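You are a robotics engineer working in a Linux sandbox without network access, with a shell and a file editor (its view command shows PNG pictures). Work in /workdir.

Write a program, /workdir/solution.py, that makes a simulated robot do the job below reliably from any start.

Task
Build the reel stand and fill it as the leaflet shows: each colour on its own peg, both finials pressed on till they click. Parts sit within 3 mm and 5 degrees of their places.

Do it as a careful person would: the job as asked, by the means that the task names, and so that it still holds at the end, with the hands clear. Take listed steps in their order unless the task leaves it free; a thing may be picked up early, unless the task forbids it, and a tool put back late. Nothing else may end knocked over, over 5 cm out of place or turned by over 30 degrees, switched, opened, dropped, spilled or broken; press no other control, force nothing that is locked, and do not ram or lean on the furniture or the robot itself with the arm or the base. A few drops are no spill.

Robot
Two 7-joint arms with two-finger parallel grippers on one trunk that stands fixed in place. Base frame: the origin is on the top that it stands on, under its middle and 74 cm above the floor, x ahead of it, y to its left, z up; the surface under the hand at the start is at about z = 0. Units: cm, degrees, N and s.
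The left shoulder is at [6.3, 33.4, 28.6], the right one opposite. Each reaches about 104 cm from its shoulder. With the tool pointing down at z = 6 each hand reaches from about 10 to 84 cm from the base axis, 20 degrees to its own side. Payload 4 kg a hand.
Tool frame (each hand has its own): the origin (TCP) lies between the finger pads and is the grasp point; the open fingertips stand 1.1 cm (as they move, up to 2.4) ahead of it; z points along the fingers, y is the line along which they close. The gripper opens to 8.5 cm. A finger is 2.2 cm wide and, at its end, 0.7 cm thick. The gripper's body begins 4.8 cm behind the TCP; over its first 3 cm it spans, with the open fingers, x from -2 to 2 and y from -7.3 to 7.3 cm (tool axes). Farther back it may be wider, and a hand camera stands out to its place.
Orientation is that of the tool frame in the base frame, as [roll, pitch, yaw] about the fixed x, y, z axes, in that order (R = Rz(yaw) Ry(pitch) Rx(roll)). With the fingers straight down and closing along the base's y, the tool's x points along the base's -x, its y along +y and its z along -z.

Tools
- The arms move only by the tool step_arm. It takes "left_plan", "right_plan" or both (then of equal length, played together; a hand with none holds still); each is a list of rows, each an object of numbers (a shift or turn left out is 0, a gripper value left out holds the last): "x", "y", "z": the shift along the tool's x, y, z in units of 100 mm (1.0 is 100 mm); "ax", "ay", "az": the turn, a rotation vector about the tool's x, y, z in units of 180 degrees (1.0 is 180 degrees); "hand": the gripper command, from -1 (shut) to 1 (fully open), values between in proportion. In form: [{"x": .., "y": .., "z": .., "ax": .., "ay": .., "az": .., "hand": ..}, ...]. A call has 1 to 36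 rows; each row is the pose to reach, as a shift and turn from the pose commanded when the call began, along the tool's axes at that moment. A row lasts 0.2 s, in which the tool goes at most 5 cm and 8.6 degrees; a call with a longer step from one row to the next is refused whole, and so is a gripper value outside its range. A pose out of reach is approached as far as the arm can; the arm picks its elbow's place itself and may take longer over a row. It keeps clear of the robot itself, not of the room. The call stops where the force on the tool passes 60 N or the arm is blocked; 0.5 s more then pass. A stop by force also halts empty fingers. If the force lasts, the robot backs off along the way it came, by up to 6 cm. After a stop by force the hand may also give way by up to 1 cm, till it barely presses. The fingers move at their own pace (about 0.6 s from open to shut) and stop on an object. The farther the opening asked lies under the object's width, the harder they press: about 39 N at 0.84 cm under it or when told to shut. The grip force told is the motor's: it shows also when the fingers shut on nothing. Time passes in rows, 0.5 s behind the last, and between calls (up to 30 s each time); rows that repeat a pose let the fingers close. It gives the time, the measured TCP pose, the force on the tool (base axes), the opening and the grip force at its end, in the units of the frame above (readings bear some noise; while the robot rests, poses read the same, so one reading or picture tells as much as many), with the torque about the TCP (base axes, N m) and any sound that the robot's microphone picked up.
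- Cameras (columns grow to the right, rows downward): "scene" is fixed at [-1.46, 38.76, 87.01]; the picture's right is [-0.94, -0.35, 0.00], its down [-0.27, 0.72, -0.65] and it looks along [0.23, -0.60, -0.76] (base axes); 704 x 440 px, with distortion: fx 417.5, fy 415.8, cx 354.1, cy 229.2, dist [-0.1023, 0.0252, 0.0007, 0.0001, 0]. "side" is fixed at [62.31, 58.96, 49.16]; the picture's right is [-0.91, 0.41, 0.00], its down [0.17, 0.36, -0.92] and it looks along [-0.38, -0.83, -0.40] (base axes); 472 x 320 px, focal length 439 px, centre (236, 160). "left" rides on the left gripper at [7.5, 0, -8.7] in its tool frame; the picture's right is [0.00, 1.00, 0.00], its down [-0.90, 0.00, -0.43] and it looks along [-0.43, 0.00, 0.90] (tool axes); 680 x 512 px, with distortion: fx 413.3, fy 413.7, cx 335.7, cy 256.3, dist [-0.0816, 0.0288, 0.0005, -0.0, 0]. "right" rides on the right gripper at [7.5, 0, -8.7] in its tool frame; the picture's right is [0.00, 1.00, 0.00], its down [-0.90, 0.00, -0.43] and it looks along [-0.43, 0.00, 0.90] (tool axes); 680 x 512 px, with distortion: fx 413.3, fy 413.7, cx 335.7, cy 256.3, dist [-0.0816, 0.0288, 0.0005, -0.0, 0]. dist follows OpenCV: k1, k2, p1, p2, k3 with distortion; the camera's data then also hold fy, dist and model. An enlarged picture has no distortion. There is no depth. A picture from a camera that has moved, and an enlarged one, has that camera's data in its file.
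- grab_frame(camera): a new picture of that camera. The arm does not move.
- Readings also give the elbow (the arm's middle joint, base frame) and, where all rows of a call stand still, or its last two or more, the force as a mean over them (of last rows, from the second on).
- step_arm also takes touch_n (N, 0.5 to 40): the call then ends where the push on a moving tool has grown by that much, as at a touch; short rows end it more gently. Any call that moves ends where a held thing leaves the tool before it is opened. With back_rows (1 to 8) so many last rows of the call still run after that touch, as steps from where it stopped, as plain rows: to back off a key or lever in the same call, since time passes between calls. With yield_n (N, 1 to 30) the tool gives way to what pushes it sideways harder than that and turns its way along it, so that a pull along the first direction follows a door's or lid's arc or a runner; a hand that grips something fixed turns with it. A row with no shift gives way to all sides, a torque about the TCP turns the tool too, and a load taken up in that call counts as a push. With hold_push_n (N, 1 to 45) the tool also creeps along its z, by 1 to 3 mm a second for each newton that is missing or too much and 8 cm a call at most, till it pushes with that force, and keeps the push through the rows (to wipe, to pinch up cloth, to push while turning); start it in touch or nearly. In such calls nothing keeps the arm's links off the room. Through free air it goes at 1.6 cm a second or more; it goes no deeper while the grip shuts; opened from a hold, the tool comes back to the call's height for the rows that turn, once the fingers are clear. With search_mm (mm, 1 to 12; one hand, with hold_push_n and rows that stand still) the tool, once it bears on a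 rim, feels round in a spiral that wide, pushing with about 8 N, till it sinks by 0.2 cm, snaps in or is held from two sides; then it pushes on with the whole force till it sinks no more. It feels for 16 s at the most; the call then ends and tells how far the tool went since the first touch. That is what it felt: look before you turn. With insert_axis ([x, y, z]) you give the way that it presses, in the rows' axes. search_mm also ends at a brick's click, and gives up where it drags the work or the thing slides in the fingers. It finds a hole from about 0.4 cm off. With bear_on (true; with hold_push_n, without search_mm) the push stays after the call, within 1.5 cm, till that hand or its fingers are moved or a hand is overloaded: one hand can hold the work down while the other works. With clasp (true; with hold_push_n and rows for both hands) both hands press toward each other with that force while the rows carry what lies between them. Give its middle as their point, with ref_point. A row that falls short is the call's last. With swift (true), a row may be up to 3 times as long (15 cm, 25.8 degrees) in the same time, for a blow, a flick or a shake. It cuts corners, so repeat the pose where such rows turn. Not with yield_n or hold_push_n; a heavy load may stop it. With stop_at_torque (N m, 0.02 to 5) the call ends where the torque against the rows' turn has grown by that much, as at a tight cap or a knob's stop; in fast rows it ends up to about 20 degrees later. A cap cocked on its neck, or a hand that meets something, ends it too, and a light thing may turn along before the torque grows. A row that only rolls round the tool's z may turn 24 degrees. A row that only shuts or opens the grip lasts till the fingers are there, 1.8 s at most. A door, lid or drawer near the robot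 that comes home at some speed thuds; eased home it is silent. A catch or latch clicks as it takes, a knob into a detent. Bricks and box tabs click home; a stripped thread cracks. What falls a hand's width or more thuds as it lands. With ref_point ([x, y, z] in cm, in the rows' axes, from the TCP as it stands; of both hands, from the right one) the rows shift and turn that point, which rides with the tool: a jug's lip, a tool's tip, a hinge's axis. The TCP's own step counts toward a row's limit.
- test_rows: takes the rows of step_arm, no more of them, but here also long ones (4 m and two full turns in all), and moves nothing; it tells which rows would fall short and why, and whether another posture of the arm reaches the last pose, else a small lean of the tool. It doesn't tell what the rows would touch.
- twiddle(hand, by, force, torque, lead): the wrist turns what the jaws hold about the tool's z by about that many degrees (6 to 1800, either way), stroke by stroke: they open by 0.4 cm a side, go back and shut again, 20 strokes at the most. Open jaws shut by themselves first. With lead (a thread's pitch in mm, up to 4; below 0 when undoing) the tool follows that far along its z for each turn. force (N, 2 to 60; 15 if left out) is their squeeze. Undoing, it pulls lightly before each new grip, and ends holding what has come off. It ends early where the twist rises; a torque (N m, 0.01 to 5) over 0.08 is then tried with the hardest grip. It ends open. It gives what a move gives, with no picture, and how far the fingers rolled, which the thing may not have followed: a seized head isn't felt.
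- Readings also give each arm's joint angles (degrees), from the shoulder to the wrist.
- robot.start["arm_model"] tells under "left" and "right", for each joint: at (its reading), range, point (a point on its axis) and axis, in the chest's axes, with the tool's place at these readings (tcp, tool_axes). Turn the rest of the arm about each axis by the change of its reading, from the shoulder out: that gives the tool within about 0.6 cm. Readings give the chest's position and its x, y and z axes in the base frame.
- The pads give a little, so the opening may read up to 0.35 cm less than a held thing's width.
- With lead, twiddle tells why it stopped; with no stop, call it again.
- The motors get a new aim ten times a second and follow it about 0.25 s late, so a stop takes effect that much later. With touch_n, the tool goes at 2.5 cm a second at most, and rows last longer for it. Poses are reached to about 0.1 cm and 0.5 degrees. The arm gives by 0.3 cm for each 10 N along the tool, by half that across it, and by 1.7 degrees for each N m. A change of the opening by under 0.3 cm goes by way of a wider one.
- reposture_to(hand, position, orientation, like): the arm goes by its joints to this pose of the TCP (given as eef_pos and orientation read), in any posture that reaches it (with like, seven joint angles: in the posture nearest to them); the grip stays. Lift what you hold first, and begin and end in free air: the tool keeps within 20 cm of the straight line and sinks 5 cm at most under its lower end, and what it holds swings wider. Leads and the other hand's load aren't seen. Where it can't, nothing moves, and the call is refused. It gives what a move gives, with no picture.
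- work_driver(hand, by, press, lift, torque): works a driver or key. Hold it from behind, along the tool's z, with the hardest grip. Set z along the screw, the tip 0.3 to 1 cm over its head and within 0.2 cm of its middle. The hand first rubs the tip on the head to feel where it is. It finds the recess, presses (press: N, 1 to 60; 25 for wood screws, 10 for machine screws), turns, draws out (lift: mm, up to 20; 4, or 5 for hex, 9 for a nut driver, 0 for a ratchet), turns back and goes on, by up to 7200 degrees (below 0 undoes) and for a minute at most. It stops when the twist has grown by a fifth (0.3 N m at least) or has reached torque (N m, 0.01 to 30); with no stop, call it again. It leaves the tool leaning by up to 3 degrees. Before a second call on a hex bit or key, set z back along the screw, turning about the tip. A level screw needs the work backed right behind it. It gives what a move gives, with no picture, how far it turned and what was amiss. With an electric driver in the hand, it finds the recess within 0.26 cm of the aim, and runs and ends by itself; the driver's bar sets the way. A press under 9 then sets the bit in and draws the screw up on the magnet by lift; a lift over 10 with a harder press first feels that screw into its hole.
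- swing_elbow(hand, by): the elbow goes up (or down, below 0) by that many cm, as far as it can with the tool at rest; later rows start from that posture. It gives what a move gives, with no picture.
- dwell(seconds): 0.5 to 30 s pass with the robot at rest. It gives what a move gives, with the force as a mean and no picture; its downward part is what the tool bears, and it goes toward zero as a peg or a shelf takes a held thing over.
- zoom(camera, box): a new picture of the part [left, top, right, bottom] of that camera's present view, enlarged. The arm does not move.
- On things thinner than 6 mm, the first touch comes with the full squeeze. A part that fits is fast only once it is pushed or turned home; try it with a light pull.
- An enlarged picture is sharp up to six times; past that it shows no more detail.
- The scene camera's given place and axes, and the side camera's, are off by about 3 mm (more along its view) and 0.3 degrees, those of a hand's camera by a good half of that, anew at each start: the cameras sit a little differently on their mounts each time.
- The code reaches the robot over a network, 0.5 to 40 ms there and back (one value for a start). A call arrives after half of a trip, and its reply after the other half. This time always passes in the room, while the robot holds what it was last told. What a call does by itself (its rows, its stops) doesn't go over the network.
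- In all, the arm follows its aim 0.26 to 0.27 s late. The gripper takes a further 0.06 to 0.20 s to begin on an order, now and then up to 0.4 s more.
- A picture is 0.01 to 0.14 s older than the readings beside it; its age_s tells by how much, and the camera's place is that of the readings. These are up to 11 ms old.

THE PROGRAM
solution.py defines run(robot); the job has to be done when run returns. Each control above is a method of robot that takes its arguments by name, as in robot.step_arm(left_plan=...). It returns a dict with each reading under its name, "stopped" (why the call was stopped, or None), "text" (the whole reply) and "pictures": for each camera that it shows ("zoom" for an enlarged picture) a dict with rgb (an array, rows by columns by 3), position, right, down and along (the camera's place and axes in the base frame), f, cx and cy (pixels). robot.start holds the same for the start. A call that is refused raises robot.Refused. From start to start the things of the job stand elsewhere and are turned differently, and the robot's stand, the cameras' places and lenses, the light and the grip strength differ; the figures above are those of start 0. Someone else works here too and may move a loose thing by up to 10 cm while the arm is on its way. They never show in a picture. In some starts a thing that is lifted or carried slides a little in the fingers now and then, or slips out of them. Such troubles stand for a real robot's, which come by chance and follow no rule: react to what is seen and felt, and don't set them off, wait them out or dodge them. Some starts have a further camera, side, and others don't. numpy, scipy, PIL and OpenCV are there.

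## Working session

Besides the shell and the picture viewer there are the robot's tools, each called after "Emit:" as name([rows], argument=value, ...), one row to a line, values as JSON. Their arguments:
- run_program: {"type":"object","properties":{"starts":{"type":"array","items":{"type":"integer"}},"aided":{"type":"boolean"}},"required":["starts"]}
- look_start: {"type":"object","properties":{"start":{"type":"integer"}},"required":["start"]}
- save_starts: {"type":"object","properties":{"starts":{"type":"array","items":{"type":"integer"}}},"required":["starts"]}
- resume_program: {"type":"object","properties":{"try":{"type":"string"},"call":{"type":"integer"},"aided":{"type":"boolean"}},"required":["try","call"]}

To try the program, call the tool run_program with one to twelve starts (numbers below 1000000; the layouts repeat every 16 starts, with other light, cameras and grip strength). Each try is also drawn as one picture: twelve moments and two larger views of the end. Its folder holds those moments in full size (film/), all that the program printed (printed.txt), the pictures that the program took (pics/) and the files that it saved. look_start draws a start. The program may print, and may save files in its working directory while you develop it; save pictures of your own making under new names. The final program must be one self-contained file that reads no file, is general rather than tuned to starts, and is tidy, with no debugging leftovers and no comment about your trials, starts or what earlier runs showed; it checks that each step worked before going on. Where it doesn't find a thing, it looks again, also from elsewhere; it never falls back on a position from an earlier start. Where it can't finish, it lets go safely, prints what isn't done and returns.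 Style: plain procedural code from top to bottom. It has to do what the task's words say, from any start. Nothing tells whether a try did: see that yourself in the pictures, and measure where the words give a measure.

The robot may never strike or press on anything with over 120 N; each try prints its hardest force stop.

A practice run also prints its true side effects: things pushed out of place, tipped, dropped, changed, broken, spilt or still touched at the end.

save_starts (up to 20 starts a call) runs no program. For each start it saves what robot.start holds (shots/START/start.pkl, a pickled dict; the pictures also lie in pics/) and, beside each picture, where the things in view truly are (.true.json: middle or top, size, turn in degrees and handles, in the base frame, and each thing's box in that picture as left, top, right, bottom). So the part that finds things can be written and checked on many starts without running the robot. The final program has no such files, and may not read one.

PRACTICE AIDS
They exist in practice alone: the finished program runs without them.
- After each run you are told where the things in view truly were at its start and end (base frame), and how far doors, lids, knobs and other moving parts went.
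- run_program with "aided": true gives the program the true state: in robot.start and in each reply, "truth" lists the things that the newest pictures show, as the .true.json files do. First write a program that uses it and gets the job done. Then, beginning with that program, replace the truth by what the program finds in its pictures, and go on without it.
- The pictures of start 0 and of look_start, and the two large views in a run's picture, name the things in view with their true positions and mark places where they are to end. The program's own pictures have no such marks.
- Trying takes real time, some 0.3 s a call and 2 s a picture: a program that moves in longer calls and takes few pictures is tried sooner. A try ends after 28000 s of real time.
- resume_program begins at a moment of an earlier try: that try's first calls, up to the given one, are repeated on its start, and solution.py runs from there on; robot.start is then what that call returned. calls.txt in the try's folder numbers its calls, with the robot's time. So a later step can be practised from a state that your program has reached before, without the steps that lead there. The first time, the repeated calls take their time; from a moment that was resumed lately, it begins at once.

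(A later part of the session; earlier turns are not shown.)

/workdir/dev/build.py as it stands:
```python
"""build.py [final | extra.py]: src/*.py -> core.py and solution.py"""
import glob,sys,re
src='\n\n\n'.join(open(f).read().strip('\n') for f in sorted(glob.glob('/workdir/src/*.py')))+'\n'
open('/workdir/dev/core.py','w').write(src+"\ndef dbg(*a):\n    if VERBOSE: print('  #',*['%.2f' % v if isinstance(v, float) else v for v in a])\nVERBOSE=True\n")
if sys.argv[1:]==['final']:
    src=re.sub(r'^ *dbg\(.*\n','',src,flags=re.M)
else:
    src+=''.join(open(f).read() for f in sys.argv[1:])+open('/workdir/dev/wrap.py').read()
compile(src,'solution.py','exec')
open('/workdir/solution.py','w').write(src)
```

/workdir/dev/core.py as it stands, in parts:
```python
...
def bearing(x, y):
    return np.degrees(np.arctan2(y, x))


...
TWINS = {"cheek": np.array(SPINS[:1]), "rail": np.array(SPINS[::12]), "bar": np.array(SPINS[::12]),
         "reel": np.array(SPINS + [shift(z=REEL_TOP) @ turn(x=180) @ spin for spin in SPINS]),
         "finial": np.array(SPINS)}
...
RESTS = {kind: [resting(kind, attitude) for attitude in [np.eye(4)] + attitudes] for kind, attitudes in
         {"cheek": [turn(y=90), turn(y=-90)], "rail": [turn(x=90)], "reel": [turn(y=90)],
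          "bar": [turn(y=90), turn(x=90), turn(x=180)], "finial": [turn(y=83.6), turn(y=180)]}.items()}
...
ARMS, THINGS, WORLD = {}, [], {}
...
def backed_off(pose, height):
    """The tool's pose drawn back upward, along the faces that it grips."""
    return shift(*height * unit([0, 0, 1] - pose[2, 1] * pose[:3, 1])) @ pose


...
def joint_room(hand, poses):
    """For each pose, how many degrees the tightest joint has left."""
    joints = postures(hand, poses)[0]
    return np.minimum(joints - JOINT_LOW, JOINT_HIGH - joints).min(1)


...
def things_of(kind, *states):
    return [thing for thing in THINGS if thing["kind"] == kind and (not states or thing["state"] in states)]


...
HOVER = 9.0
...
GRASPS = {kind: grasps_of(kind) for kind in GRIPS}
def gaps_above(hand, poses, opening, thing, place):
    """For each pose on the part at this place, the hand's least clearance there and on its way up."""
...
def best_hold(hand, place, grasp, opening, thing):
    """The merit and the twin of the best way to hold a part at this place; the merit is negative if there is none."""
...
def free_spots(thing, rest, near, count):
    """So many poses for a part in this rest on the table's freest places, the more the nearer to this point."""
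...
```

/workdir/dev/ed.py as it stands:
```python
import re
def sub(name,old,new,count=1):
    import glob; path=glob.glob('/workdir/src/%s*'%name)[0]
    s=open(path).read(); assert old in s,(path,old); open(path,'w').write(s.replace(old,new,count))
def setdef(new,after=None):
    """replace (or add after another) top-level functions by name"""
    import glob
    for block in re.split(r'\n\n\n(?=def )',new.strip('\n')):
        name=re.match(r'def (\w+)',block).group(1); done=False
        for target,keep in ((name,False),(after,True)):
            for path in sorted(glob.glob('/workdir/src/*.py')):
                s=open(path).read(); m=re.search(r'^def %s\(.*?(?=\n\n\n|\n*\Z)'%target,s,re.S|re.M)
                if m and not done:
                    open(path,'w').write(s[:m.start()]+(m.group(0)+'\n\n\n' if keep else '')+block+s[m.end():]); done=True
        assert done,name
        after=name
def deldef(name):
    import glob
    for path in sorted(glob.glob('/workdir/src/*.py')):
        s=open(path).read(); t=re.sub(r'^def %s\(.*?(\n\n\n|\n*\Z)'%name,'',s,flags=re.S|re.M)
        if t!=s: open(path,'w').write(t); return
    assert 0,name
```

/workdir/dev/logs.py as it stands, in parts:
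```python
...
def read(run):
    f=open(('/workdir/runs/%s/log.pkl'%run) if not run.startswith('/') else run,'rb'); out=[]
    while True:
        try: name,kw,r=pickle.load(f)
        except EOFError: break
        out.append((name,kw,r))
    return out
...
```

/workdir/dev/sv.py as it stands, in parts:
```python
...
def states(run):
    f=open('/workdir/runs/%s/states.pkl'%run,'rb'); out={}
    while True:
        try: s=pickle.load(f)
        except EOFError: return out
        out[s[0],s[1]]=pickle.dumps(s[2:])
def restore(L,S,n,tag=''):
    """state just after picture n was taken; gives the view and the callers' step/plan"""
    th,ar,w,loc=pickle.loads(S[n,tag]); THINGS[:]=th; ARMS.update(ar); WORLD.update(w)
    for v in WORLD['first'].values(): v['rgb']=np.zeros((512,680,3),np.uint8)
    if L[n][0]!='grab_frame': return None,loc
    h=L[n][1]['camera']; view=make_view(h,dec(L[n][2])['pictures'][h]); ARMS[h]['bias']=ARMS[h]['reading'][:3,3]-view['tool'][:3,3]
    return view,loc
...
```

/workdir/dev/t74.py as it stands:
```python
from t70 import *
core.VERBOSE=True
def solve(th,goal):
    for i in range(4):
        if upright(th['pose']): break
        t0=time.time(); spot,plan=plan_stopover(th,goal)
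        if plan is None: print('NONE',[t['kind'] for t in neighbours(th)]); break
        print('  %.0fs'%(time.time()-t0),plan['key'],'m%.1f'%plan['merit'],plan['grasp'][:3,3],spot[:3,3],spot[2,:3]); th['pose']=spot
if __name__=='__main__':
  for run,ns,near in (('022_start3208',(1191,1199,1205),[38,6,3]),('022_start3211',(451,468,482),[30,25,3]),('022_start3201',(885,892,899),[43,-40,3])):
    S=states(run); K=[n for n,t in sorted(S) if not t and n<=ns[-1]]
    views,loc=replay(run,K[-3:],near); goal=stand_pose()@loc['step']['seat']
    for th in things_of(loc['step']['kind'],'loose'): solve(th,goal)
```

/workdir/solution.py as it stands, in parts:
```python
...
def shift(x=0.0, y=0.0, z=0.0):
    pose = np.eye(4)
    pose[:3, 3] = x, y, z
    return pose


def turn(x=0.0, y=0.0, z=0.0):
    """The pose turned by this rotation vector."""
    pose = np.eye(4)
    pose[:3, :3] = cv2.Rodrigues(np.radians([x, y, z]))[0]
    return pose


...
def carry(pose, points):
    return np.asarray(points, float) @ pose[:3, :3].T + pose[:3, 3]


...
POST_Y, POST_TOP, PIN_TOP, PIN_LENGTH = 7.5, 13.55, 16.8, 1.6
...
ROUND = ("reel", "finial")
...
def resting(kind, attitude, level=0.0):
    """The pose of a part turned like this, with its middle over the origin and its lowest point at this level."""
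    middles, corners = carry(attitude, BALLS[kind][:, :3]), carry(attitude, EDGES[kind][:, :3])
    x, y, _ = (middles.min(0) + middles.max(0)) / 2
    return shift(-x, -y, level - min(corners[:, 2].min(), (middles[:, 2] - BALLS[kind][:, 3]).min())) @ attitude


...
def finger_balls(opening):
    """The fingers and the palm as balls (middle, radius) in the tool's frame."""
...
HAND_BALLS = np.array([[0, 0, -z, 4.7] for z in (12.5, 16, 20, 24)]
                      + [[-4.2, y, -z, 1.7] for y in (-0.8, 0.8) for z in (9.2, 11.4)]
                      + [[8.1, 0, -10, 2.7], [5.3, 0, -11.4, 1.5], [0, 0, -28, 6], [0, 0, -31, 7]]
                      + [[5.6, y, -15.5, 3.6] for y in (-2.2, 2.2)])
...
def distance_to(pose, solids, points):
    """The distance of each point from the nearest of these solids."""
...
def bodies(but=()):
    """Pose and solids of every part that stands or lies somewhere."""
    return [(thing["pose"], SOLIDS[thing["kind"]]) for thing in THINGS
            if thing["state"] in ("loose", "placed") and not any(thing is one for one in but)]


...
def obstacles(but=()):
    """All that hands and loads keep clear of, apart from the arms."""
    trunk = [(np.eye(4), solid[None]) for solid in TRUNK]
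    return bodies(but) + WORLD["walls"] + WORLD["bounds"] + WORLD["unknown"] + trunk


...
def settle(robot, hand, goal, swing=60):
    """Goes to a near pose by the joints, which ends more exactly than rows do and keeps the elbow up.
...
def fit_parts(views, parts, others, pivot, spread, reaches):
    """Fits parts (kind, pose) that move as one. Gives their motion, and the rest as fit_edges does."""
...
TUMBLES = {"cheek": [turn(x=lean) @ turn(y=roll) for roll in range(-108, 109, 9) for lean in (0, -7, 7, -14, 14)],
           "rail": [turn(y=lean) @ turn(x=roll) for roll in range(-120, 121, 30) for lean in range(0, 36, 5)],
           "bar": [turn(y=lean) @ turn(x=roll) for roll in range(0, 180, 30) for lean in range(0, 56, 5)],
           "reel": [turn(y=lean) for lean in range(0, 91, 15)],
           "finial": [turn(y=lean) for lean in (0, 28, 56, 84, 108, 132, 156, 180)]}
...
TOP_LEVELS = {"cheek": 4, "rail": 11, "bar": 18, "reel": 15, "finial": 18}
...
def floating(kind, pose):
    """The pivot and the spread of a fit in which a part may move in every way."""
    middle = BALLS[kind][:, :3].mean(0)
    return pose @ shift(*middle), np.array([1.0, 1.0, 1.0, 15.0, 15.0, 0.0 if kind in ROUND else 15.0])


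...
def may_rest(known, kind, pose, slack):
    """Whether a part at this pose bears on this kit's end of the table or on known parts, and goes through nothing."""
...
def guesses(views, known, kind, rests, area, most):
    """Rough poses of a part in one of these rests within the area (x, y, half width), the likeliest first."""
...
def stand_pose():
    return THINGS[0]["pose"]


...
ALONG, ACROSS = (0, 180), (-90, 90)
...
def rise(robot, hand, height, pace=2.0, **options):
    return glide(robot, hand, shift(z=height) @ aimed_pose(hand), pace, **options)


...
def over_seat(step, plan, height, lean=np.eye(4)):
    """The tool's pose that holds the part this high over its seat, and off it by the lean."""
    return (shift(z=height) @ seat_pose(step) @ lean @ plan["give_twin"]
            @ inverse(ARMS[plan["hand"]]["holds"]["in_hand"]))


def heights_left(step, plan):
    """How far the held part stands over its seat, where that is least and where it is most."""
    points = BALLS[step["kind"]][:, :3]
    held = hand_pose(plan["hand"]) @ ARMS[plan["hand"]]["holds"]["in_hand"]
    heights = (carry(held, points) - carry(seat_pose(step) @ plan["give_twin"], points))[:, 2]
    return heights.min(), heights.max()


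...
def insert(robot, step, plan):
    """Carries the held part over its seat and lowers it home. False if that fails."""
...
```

View /workdir/view/p.png

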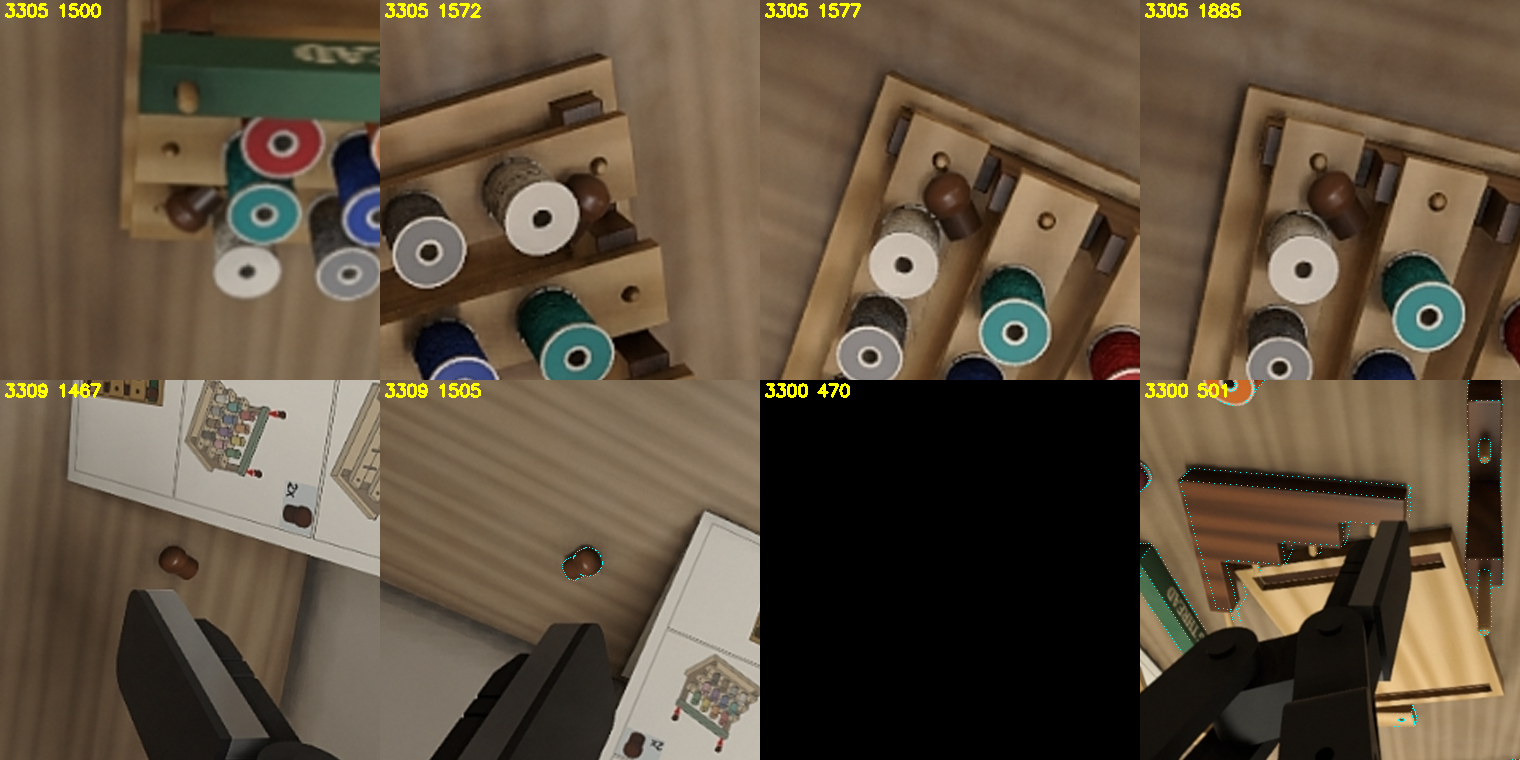

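```bash
cd /workdir/dev; cat > t85.py <<'EOF'
from vw import *
import collections
def last(run,n=None):
    L,S=read(run),states(run); n=n or max(k[0] for k in S if not k[1]); v,loc=restore(L,S,n); return loc
def why(th):
  for hand in ARMS:
    c=collections.Counter(); ok=[]
    for i,(cost,width,grasp) in enumerate(GRASPS[th['kind']]):
        m,tw=best_hold(hand,th['pose'],grasp,width+.7,th)
        if m>0: ok.append((i,round(m,1)))
        poses=th['pose']@TWINS[th['kind']]@grasp
        able=(poses[:,2,2]<-.45)&(abs(poses[:,2,1])<.72)
        if not able.any(): c['dir']+=1; continue
        poses=poses[able]; r=np.minimum(joint_room(hand,poses),joint_room(hand,np.array([backed_off(p,HOVER) for p in poses])))
        if r.max()<=0: c['joint']+=1; continue
        g=gaps_above(hand,poses[r>0],width+.7,th,th['pose']); c['gap' if g.max()<.05 else 'ok' if m>0 else 'pinch']+=1
    print(hand,dict(c),[(int(a),float(b)) for a,b in ok[:14]])
if __name__=='__main__':
  for run,kind in (('024_start3309','finial'),('024_start3300','cheek')):
    loc=last(run); th=things_of(kind,'loose')[0]
    print(run,th['pose'].round(2)[:3].tolist(),th['failed'],[w[1][0,0]-w[1][0,3] for w in WORLD['walls']],[w[1][0,0]-w[1][0,3] for w in WORLD['bounds']],THINGS[1]['pose'][:2,3],bearing(*THINGS[1]['pose'][:2,0]))
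    why(th); print([len(free_spots(th,r,th['pose'][:3,3],50)) for r in RESTS[kind]])
EOF
python3 t85.py
```

```text
024_start3309 [[-0.09, -0.53, -0.85, 63.91], [0.06, -0.85, 0.52, -17.98], [-0.99, 0.0, 0.11, 0.88]] [] [np.float64(73.5), np.float64(53.5)] [] [53.74 10.19] 0.818690277512219
left {'dir': 11, 'joint': 52, 'gap': 36} []
right {'dir': 11, 'gap': 76, 'joint': 12} []
[47, 49, 49]
024_start3300 [[-0.01, 0.99, 0.1, 29.15], [-0.1, -0.1, 0.99, -53.42], [0.99, 0.0, 0.1, 0.81]] [] [np.float64(73.5), np.float64(93.5)] [] [ 53.48 -36.42] 3.220337723103296
left {'dir': 86, 'gap': 20, 'joint': 32} []
right {'dir': 86, 'gap': 38, 'joint': 14} []
[47, 39, 38]
```

```bash
cd /workdir/dev; sed -n 296,332p ../solution.py; cat > t86.py <<'EOF'
from t85 import *
def detail(th,hand,top=8):
    out=[]
    names=[t['kind'] for t in THINGS if t['state'] in('loose','placed') and t is not th]+['wall']*len(WORLD['walls'])+['bound']*len(WORLD['bounds'])+['unk']*len(WORLD['unknown'])+['trunk']*20
    for i,(cost,width,grasp) in enumerate(GRASPS[th['kind']]):
        for j,p in enumerate(th['pose']@TWINS[th['kind']]@grasp):
            if p[2,2]>-.45 or abs(p[2,1])>.72: continue
            r=joint_room(hand,np.array([p,backed_off(p,HOVER)])).min()
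            if r<=0: continue
            g=gaps_above(hand,[p],width+.7,th,th['pose'])[0]
            balls=np.vstack([finger_balls(width+.7),HAND_BALLS]); best=((carry(p,balls[:,:3])[:,2]-balls[:,3]).min(),'table',None)
            if best[0]>0: best=(9,'',None)
            for h in (0,2.5,HOVER):
              pts=carry(backed_off(p,h),balls[:,:3])
              for nm,(q,s) in zip(names,obstacles([th])):
                d=distance_to(q,s,pts)-balls[:,3]
                if d.min()<best[0]: best=(round(d.min(),2),nm,balls[d.argmin()].round(1).tolist(),h)
            out.append((round(g,2),i,j,p[:3,2].round(2).tolist(),p[:3,0].round(2).tolist(),best))
    for o in sorted(out,key=lambda o:-o[0])[:top]: print(*o)
if __name__=='__main__':
  for run,kind in (('024_start3309','finial'),('024_start3300','cheek')):
    loc=last(run); th=things_of(kind,'loose')[0]; detail(th,'right')
EOF
python3 t86.py | sed 's/np.float64//g'
```

```text
                   np.arccos(np.clip(rest[:, 2, 2], -1, 1)), side * np.arctan2(-rest[:, 2, 1], rest[:, 2, 0])]
    return np.degrees(joints), elbow, wrist


def joint_room(hand, poses):
    """For each pose, how many degrees the tightest joint has left."""
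    joints = postures(hand, poses)[0]
    return np.minimum(joints - JOINT_LOW, JOINT_HIGH - joints).min(1)


def fingertip(opening):
    """How far the fingertips stand ahead of the tool's origin."""
    return np.sqrt(5.715 ** 2 - (opening / 2 - 0.5) ** 2) - 3.16


def finger_balls(opening):
    """The fingers and the palm as balls (middle, radius) in the tool's frame."""
    half, tip = opening / 2, fingertip(opening)
    finger = [[x, half + 0.35, tip - z, 0.35] for x in (-0.8, 0, 0.8) for z in np.linspace(0.3, 3.4, 6)]
    finger += [[x, half + 0.95, tip - z, 0.4] for x in (-0.4, 0.4) for z in np.linspace(1.0, 3.6, 5)]
    for x in (-1, 0, 1):
        finger += [[0.7 * x, half + y, tip - z, 0.7] for y, z in ((0.7, 4.4), (1.7, 4.9))]
        for s in np.linspace(0, 1, 5):
            finger.append([(0.7 + 0.6 * s) * x, (half + 2.6) * (1 - s) + 6.2 * s, tip - 5.2 - 4.5 * s, 0.75])
            finger.append([(0.9 + 0.4 * s) * x, (half + 0.4) * (1 - s) + 1.4 * s, tip - 5.6 - 4.0 * s, 0.7])
    finger = np.array(finger)
    palm = [[0, y, z, 1.7] for y, z in ((-0.8, -6.5), (0.8, -6.5), (-2.6, -8.5), (2.6, -8.5))]
    return np.vstack([finger, finger * [1, -1, 1, 1], palm])


HAND_BALLS = np.array([[0, 0, -z, 4.7] for z in (12.5, 16, 20, 24)]
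                      + [[-4.2, y, -z, 1.7] for y in (-0.8, 0.8) for z in (9.2, 11.4)]
                      + [[8.1, 0, -10, 2.7], [5.3, 0, -11.4, 1.5], [0, 0, -28, 6], [0, 0, -31, 7]]
                      + [[5.6, y, -15.5, 3.6] for y in (-2.2, 2.2)])


def carried_balls(pose, balls):
0.04 49 0 [0.0, 0.0, -1.0] [-0.85, 0.53, -0.0] ((0.04), 'leaflet', [1.3, 6.2, -7.2, 0.8], 2.5)
0.04 50 0 [-0.0, -0.0, -1.0] [0.85, -0.53, 0.0] ((0.04), 'leaflet', [-1.3, -6.2, -7.2, 0.8], 2.5)
-0.09 56 23 [-0.04, 0.33, -0.94] [-0.85, 0.49, 0.2] ((-0.0944320850848478), 'table', None)
-0.09 57 23 [0.31, 0.1, -0.95] [0.79, -0.58, 0.2] ((-0.08860849643413615), 'table', None)
-0.09 59 23 [0.31, 0.1, -0.95] [0.79, -0.58, 0.2] ((-0.09238303743077647), 'table', None)
-0.09 61 23 [0.31, 0.1, -0.95] [-0.79, 0.58, -0.2] ((-0.0886084964341366), 'table', None)
-0.09 62 23 [-0.04, 0.33, -0.94] [0.85, -0.49, -0.2] ((-0.09443208508484735), 'table', None)
-0.09 63 23 [0.31, 0.1, -0.95] [-0.79, 0.58, -0.2] ((-0.09238303743077692), 'table', None)
-0.25 86 0 [-0.03, -0.31, -0.95] [-0.1, -0.94, 0.31] ((-0.25), 'base', [-0.8, 1.7, 2.2, 0.4], 0)
-0.25 93 0 [-0.03, -0.31, -0.95] [0.1, 0.94, -0.31] ((-0.25), 'base', [0.8, -1.7, 2.2, 0.4], 0)
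-0.28 98 0 [-0.05, -0.5, -0.86] [-0.09, -0.86, 0.5] ((-0.28), 'base', [-0.8, 1.7, 2.2, 0.4], 0)
-0.28 105 0 [-0.05, -0.5, -0.86] [0.09, 0.86, -0.5] ((-0.28), 'base', [0.8, -1.7, 2.2, 0.4], 0)
-0.31 69 0 [0.06, 0.49, -0.87] [0.09, 0.86, 0.5] ((-0.31), 'base', [0.0, -1.7, 2.2, 0.4], 0)
-0.31 72 0 [-0.01, -0.11, -0.99] [-0.1, -0.99, 0.11] ((-0.31), 'base', [0.0, 1.7, 2.2, 0.4], 0)
-0.31 76 0 [0.06, 0.49, -0.87] [-0.09, -0.86, -0.5] ((-0.31), 'base', [0.0, 1.7, 2.2, 0.4], 0)
-0.31 81 0 [-0.01, -0.11, -0.99] [0.1, 0.99, -0.11] ((-0.31), 'base', [0.0, -1.7, 2.2, 0.4], 0)
```

```bash
cd /workdir/dev; cat > /tmp/e.py <<'EOF'
from ed import sub
sub('60', '''       ((9.8, POST_Y, ALONG, 2.0, 1.0), (11.8, POST_Y, ALONG, 2.0, 1.1), (2.55, -2.7, ACROSS, 5.1, 1.3))],
''', '''       ((9.8, POST_Y, ALONG, 2.0, 1.0), (11.8, POST_Y, ALONG, 2.0, 1.1), (2.55, -2.7, ACROSS, 5.1, 1.3),
        (1.3, -7.8, ACROSS, 2.6, 1.5))],
''')
sub('60', '''               (1, 1.3, 0, 0.3, 0.4, ALONG, 2.16, 1.3), (2, 0, 0, 0.05, 0.2, [0], 2.16, 1.0)],
''', '''               (1, 1.3, 0, 0.3, 0.4, ALONG, 2.16, 1.3), (1, 1.4, 0, 0.3, 0.6, [90], 2.9, 1.2),
               (2, 0, 0, 0.05, 0.2, [0], 2.16, 1.0)],
''')
sub('70', '''(-0.1, 0.1, -2), (-0.35, 0.06, 0))
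''', '''(-0.1, 0.1, -2), (-0.35, 0.06, 0))
# A rail or the bar that stays on a pin's tip is lifted and aimed a little differently.
AIMS = (np.eye(4), shift(0.12), shift(-0.12), turn(z=0.7), turn(z=-0.7), np.eye(4))
''')
sub('70', '''    thing, may_feel = ARMS[hand]["holds"], kind in ROUND or attempt > 1
''', '''    thing, may_feel = ARMS[hand]["holds"], kind in ROUND or kind == "cheek" and attempt > 1
    aim = AIMS[attempt if kind in ("rail", "bar") else 0]
''')
sub('70', '''        settle(robot, hand, over_seat(step, plan, entry + height, lean))
    for force in (7, 14, 22, 30) if kind == "finial" else (4, 8, 14):
        rise(robot, hand, -heights_left(step, plan)[0] - 0.3 - force / 33, 0.25, touch_n=force)
''', '''        settle(robot, hand, over_seat(step, plan, entry + height, aim @ lean))
    stages = [(-0.3, force) for force in ((7, 14, 22, 30) if kind == "finial" else (4, 8, 14))]
    if kind == "bar":  # It is checked early, since with one end left on a pin's tip it would jam on the other pin.
        stages.insert(0, (entry - 0.7, 4))
    for height, force in stages:
        rise(robot, hand, height - heights_left(step, plan)[0] - force / 33, 0.25, touch_n=force)
''')
sub('70', '''    for attempt in range(6):
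''', '''    for attempt in range(len(AIMS)):
''')
EOF
PYTHONPATH=. python3 /tmp/e.py; python3 build.py >/dev/null; cp sol_023.py ../solution.py; cat > t87.py <<'EOF'
from t74 import *
from t85 import last,why
core.VERBOSE=True
for run,kind in (('024_start3309','finial'),('024_start3300','cheek')):
    loc=last(run); th=things_of(kind,'loose')[0]; why(th); solve(th,stand_pose()@[s for s in loc['steps'] if s['kind']==kind][1]['seat'])
EOF
python3 t87.py > /tmp/a 2>&1 &
cat > t88.py <<'EOF'
from vw import *
run='024_start3305'
L,S=read(run),states(run); K=[n for n,t in sorted(S) if not t]
for end in (1542,1577,1885):
    ns=[n for n in K if n<=end][-3:]; views=[restore(L,S,n)[0] for n in ns]
    known=bodies()+WORLD['walls']; kind='finial'; c=np.array([19.35,-3.43,5.9])
    rests=[resting(kind,a,l) for a in TUMBLES[kind] for l in np.arange(1.6,TOP_LEVELS[kind],1.6)]
    G=guesses(views,known,kind,rests,(20,0,24),30)
    print(ns,len(G))
    for i,p in enumerate(G):
        if np.linalg.norm(carry(p,[0,0,1.8])-c)<2.5:
            m,d,sh,n=fit_parts(views,[(kind,p)],known,*floating(kind,p),(.6,.3,.15)); print(' ',i,carry(p,[0,0,1.8]),p[:3,2],'->',carry(m@p,[0,0,1.8]),(m@p)[:3,2],round(sh,2),n)
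    best=[]
    for a in TUMBLES[kind][:5]:
      for y in range(0,360,45):
        p=shift(*c)@turn(z=y)@a@shift(z=-1.8); m,d,sh,n=fit_parts(views,[(kind,p)],known,*floating(kind,p),(.6,.3,.15)); best.append((sh,n,carry(m@p,[0,0,1.8]),(m@p)[:3,2],may_rest(known,kind,m@p,.35)))
    for b in sorted(best,key=lambda b:-b[0])[:2]: print('  best',*b)
EOF
python3 t88.py; wait; cat /tmp/a
```

```text
[1500, 1523, 1542] 30
  best 0.8673773 190 [19.19 -3.58  5.82] [-0.69 -0.7   0.15] True
  best 0.867192 190 [19.19 -3.58  5.82] [-0.69 -0.7   0.15] True
[1565, 1572, 1577] 30
  best 0.8636364 176 [19.23 -3.53  6.05] [-0.7  -0.69  0.16] True
  best 0.8618404 151 [19.26 -3.51  6.17] [-0.65 -0.57  0.5 ] True
[1857, 1877, 1885] 30
  23 [18.87 -3.97  7.4 ] [-0.25 -0.92 -0.31] -> [19.03 -3.74  7.3 ] [-0.25 -0.81 -0.53] 0.54 229
  24 [18.9  -3.87  7.36] [-0.19 -0.72 -0.67] -> [19.03 -3.71  7.26] [-0.27 -0.79 -0.55] 0.54 241
  26 [18.87 -3.74  7.47] [-0.26 -0.96  0.1 ] -> [18.81 -3.76  7.37] [-0.45 -0.89  0.02] 0.54 184
  28 [19.2  -3.95  7.33] [-0.11 -0.39 -0.91] -> [19.14 -3.59  6.95] [-0.25 -0.31 -0.92] 0.49 235
  best 0.9191904 165 [19.24 -3.55  5.96] [-0.71 -0.7   0.13] True
  best 0.9188551 160 [19.24 -3.55  5.97] [-0.7  -0.7   0.14] True
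left {'dir': 11, 'joint': 63, 'gap': 36} []
right {'dir': 11, 'gap': 76, 'ok': 11, 'joint': 12} [(39, 1.6), (52, 1.6), (56, 1.6), (58, 1.6), (64, 1.7), (74, 1.6), (80, 1.7), (86, 1.6), (91, 1.7), (92, 1.6), (97, 1.6)]
  48s ('right', 39) m0.4 [-1.72  0.    1.6 ] [ 58.81 -33.88   0.88] [-0.99  0.    0.11]
  4s ('left', 28) m1.2 [1.51 0.   3.81] [ 46.81 -21.88   0.  ] [0. 0. 1.]
left {'dir': 100, 'gap': 20, 'joint': 46} []
right {'dir': 100, 'gap': 40, 'joint': 26} []
NONE []
```

```bash
cd /workdir; ls; ls dev | head -150; wc -l src/* solution.py; cmp solution.py dev/sol_023.py && echo same
```

```text
dev
pics
runs
shots
solution.py
src
start0
view
both.sh
build.py
c31011.pkl
cal3.pkl
collect.py
core.py
e1.py
e2.py
e3.py
e4.py
e5.py
e6.py
e7.py
ed.py
fin.py
fin2.py
found0.pkl
found1.pkl
found10.pkl
found11.pkl
found12.pkl
found13.pkl
found14.pkl
found15.pkl
found2.pkl
found3.pkl
found4.pkl
found5.pkl
found6.pkl
found7.pkl
found8.pkl
found9.pkl
hv.py
hv2.py
kin_test.py
lib0.py
lib1.py
load14.pkl
load15.pkl
logs.py
lt.py
mkload.py
mock.py
mont.py
ov.py
pv.py
r3211.pkl
shapefit.py
sol_016.py
sol_023.py
src_016
src_018
src_019
src_020
src_023
src_023_ok
src_ctx6
st.py
sv.py
t1.py
t10.py
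t11.py
t12.py
t13.py
t14.py
t15.py
t16.py
t17.py
t18.py
t19.py
t2.py
t20.py
t21.py
t22.py
t23.py
t24.py
t25.py
t26.py
t27.py
t28.py
t29.py
t3.py
t30.py
t31.py
t32.py
t33.py
t34.py
t35.py
t36.py
t37.py
t38.py
t39.py
t4.py
t40.py
t41.py
t42.py
t43.py
t44.py
t45.py
t46.py
t47.py
t48.py
t49.py
t5.py
t50.py
t51.py
t52.py
t53.py
t54.py
t55.py
t56.py
t57.py
t58.py
t59.py
t6.py
t60.py
t61.py
t62.py
t63.py
t64.py
t65.py
t66.py
t67.py
t68.py
t69.py
t7.py
t70.py
t71.py
t72.py
t73.py
t74.py
t8.py
t80.py
t81.py
t82.py
t83.py
t84.py
t85.py
t86.py
t87.py
t88.py
t9.py
tr.py
tt.py
vis0.py
vw.py
wrap.py
x_fin.py
x_inject.py
x_res.py
    71 src/10_geometry.py
   172 src/15_parts.py
   379 src/20_arms.py
   233 src/30_pictures.py
   394 src/40_finding.py
   151 src/50_survey.py
   147 src/60_planning.py
   174 src/70_handling.py
   171 src/80_begin.py
  1879 solution.py
  3771 total
same
```

```bash
cd /workdir; diff -ru dev/src_023_ok src | head -400
```

```text
diff -ru dev/src_023_ok/60_planning.py src/60_planning.py
--- dev/src_023_ok/60_planning.py	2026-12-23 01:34:03.169859141 +0000
+++ src/60_planning.py	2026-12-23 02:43:57.474012132 +0000
@@ -10,7 +10,8 @@
               (0, 0, POST_Y, 10.8, 1.3, ALONG, 2.0, 0.6)]
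     + [(rest, side * x, y, 0.15, 0.5, sides, width, cost)
        for rest, side in ((1, 1), (2, -1)) for x, y, sides, width, cost in
-       ((9.8, POST_Y, ALONG, 2.0, 1.0), (11.8, POST_Y, ALONG, 2.0, 1.1), (2.55, -2.7, ACROSS, 5.1, 1.3))],
+       ((9.8, POST_Y, ALONG, 2.0, 1.0), (11.8, POST_Y, ALONG, 2.0, 1.1), (2.55, -2.7, ACROSS, 5.1, 1.3),
+        (1.3, -7.8, ACROSS, 2.6, 1.5))],
     "rail": [(0, x, 0, 0.2, 0.5, [0], 3.6, cost) for x, cost in ((3, 0), (0, 0.2), (-3, 0.5), (8, 1.0), (-8, 1.2))]
     + [(0, x, 0, 1.5, 1.1, [90], 5.15, 0.8 + abs(x) / 15) for x in (0, 4.6, -4.6)]
     + [(1, x, -2.9, 0.3, 1.0, ACROSS, 5.15, 0.8 + abs(x) / 15) for x in (0, 4.6, -4.6)]
@@ -26,7 +27,8 @@
              (1, 2.2, 0, 1.9, 0.4, [90], 4.4, 1.3), (0, 0, 0, 3.5, 0.4, [0], 2.9, 1.3)],
     "finial": [(0, 0, 0, 0.5, 1.2, [0], 2.16, 0), (0, 0, 0, 1.3, 0.5, [0], 2.16, 0.6),
                (1, 1.8, 0, 0.05, 0.5, ALONG, 2.16, 0.8), (1, 2.3, 0, 0.3, 0.4, ALONG, 2.16, 1.3),
-               (1, 1.3, 0, 0.3, 0.4, ALONG, 2.16, 1.3), (2, 0, 0, 0.05, 0.2, [0], 2.16, 1.0)],
+               (1, 1.3, 0, 0.3, 0.4, ALONG, 2.16, 1.3), (1, 1.4, 0, 0.3, 0.6, [90], 2.9, 1.2),
+               (2, 0, 0, 0.05, 0.2, [0], 2.16, 1.0)],
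 }
 PITCHES = (0, 12, -12, 24, -24, 36, -36, 48, -48, 60, -60)
 BEST_PITCH = {"bar": -24}  # From there the camera sees both ends of it.
diff -ru dev/src_023_ok/70_handling.py src/70_handling.py
--- dev/src_023_ok/70_handling.py	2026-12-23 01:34:03.169874241 +0000
+++ src/70_handling.py	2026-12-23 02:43:57.484653817 +0000
@@ -6,6 +6,8 @@
 LEEWAYS = {"cheek": 0.42, "rail": 0.4, "reel": 0.8, "bar": 0.7, "finial": 1.0}
 # A cheek goes into its slot heel first: its height over the rim, its shift along the slot, and its tilt.
 CHEEK_ENTRY = ((0.45, -0.25, -2), (-0.1, -0.25, -2), (-0.1, 0.1, -2), (-0.35, 0.06, 0))
+# A rail or the bar that stays on a pin's tip is lifted and aimed a little differently.
+AIMS = (np.eye(4), shift(0.12), shift(-0.12), turn(z=0.7), turn(z=-0.7), np.eye(4))
 
 
 def rise(robot, hand, height, pace=2.0, **options):
@@ -112,12 +114,16 @@
 def lower_home(robot, step, plan, attempt):
     """Lowers the held part from just over its seat, harder where it sticks. True if it goes home."""
     hand, kind, entry = plan["hand"], step["kind"], ENTRIES[step["kind"]]
-    thing, may_feel = ARMS[hand]["holds"], kind in ROUND or attempt > 1
+    thing, may_feel = ARMS[hand]["holds"], kind in ROUND or kind == "cheek" and attempt > 1
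+    aim = AIMS[attempt if kind in ("rail", "bar") else 0]
     for height, along, tilt in CHEEK_ENTRY if kind == "cheek" else ((0.15, 0, 0), (-0.2, 0, 0)):
         lean = shift(y=along + 0.12 * (attempt % 3) * (along > 0)) @ turn(x=tilt)
-        settle(robot, hand, over_seat(step, plan, entry + height, lean))
-    for force in (7, 14, 22, 30) if kind == "finial" else (4, 8, 14):
-        rise(robot, hand, -heights_left(step, plan)[0] - 0.3 - force / 33, 0.25, touch_n=force)
+        settle(robot, hand, over_seat(step, plan, entry + height, aim @ lean))
+    stages = [(-0.3, force) for force in ((7, 14, 22, 30) if kind == "finial" else (4, 8, 14))]
+    if kind == "bar":  # It is checked early, since with one end left on a pin's tip it would jam on the other pin.
+        stages.insert(0, (entry - 0.7, 4))
+    for height, force in stages:
+        rise(robot, hand, height - heights_left(step, plan)[0] - force / 33, 0.25, touch_n=force)
         seen, (least, most) = see_load(look(robot, hand)), heights_left(step, plan)
         dbg("left", least, most, thing["clicked"])
         if thing["clicked"] if kind == "finial" else seen and most < 0.4:
@@ -135,7 +141,7 @@
     """Carries the held part over its seat and lowers it home. False if that fails."""
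     hand, entry = plan["hand"], ENTRIES[step["kind"]]
     hover, carriers = entry + 3 if step["kind"] in ROUND else HOVER, [under["thing"] for under in step["on"]]
-    for attempt in range(6):
+    for attempt in range(len(AIMS)):
         if not go(robot, hand, [over_seat(step, plan, hover)]):
             return False
         view = look(robot, hand)
```

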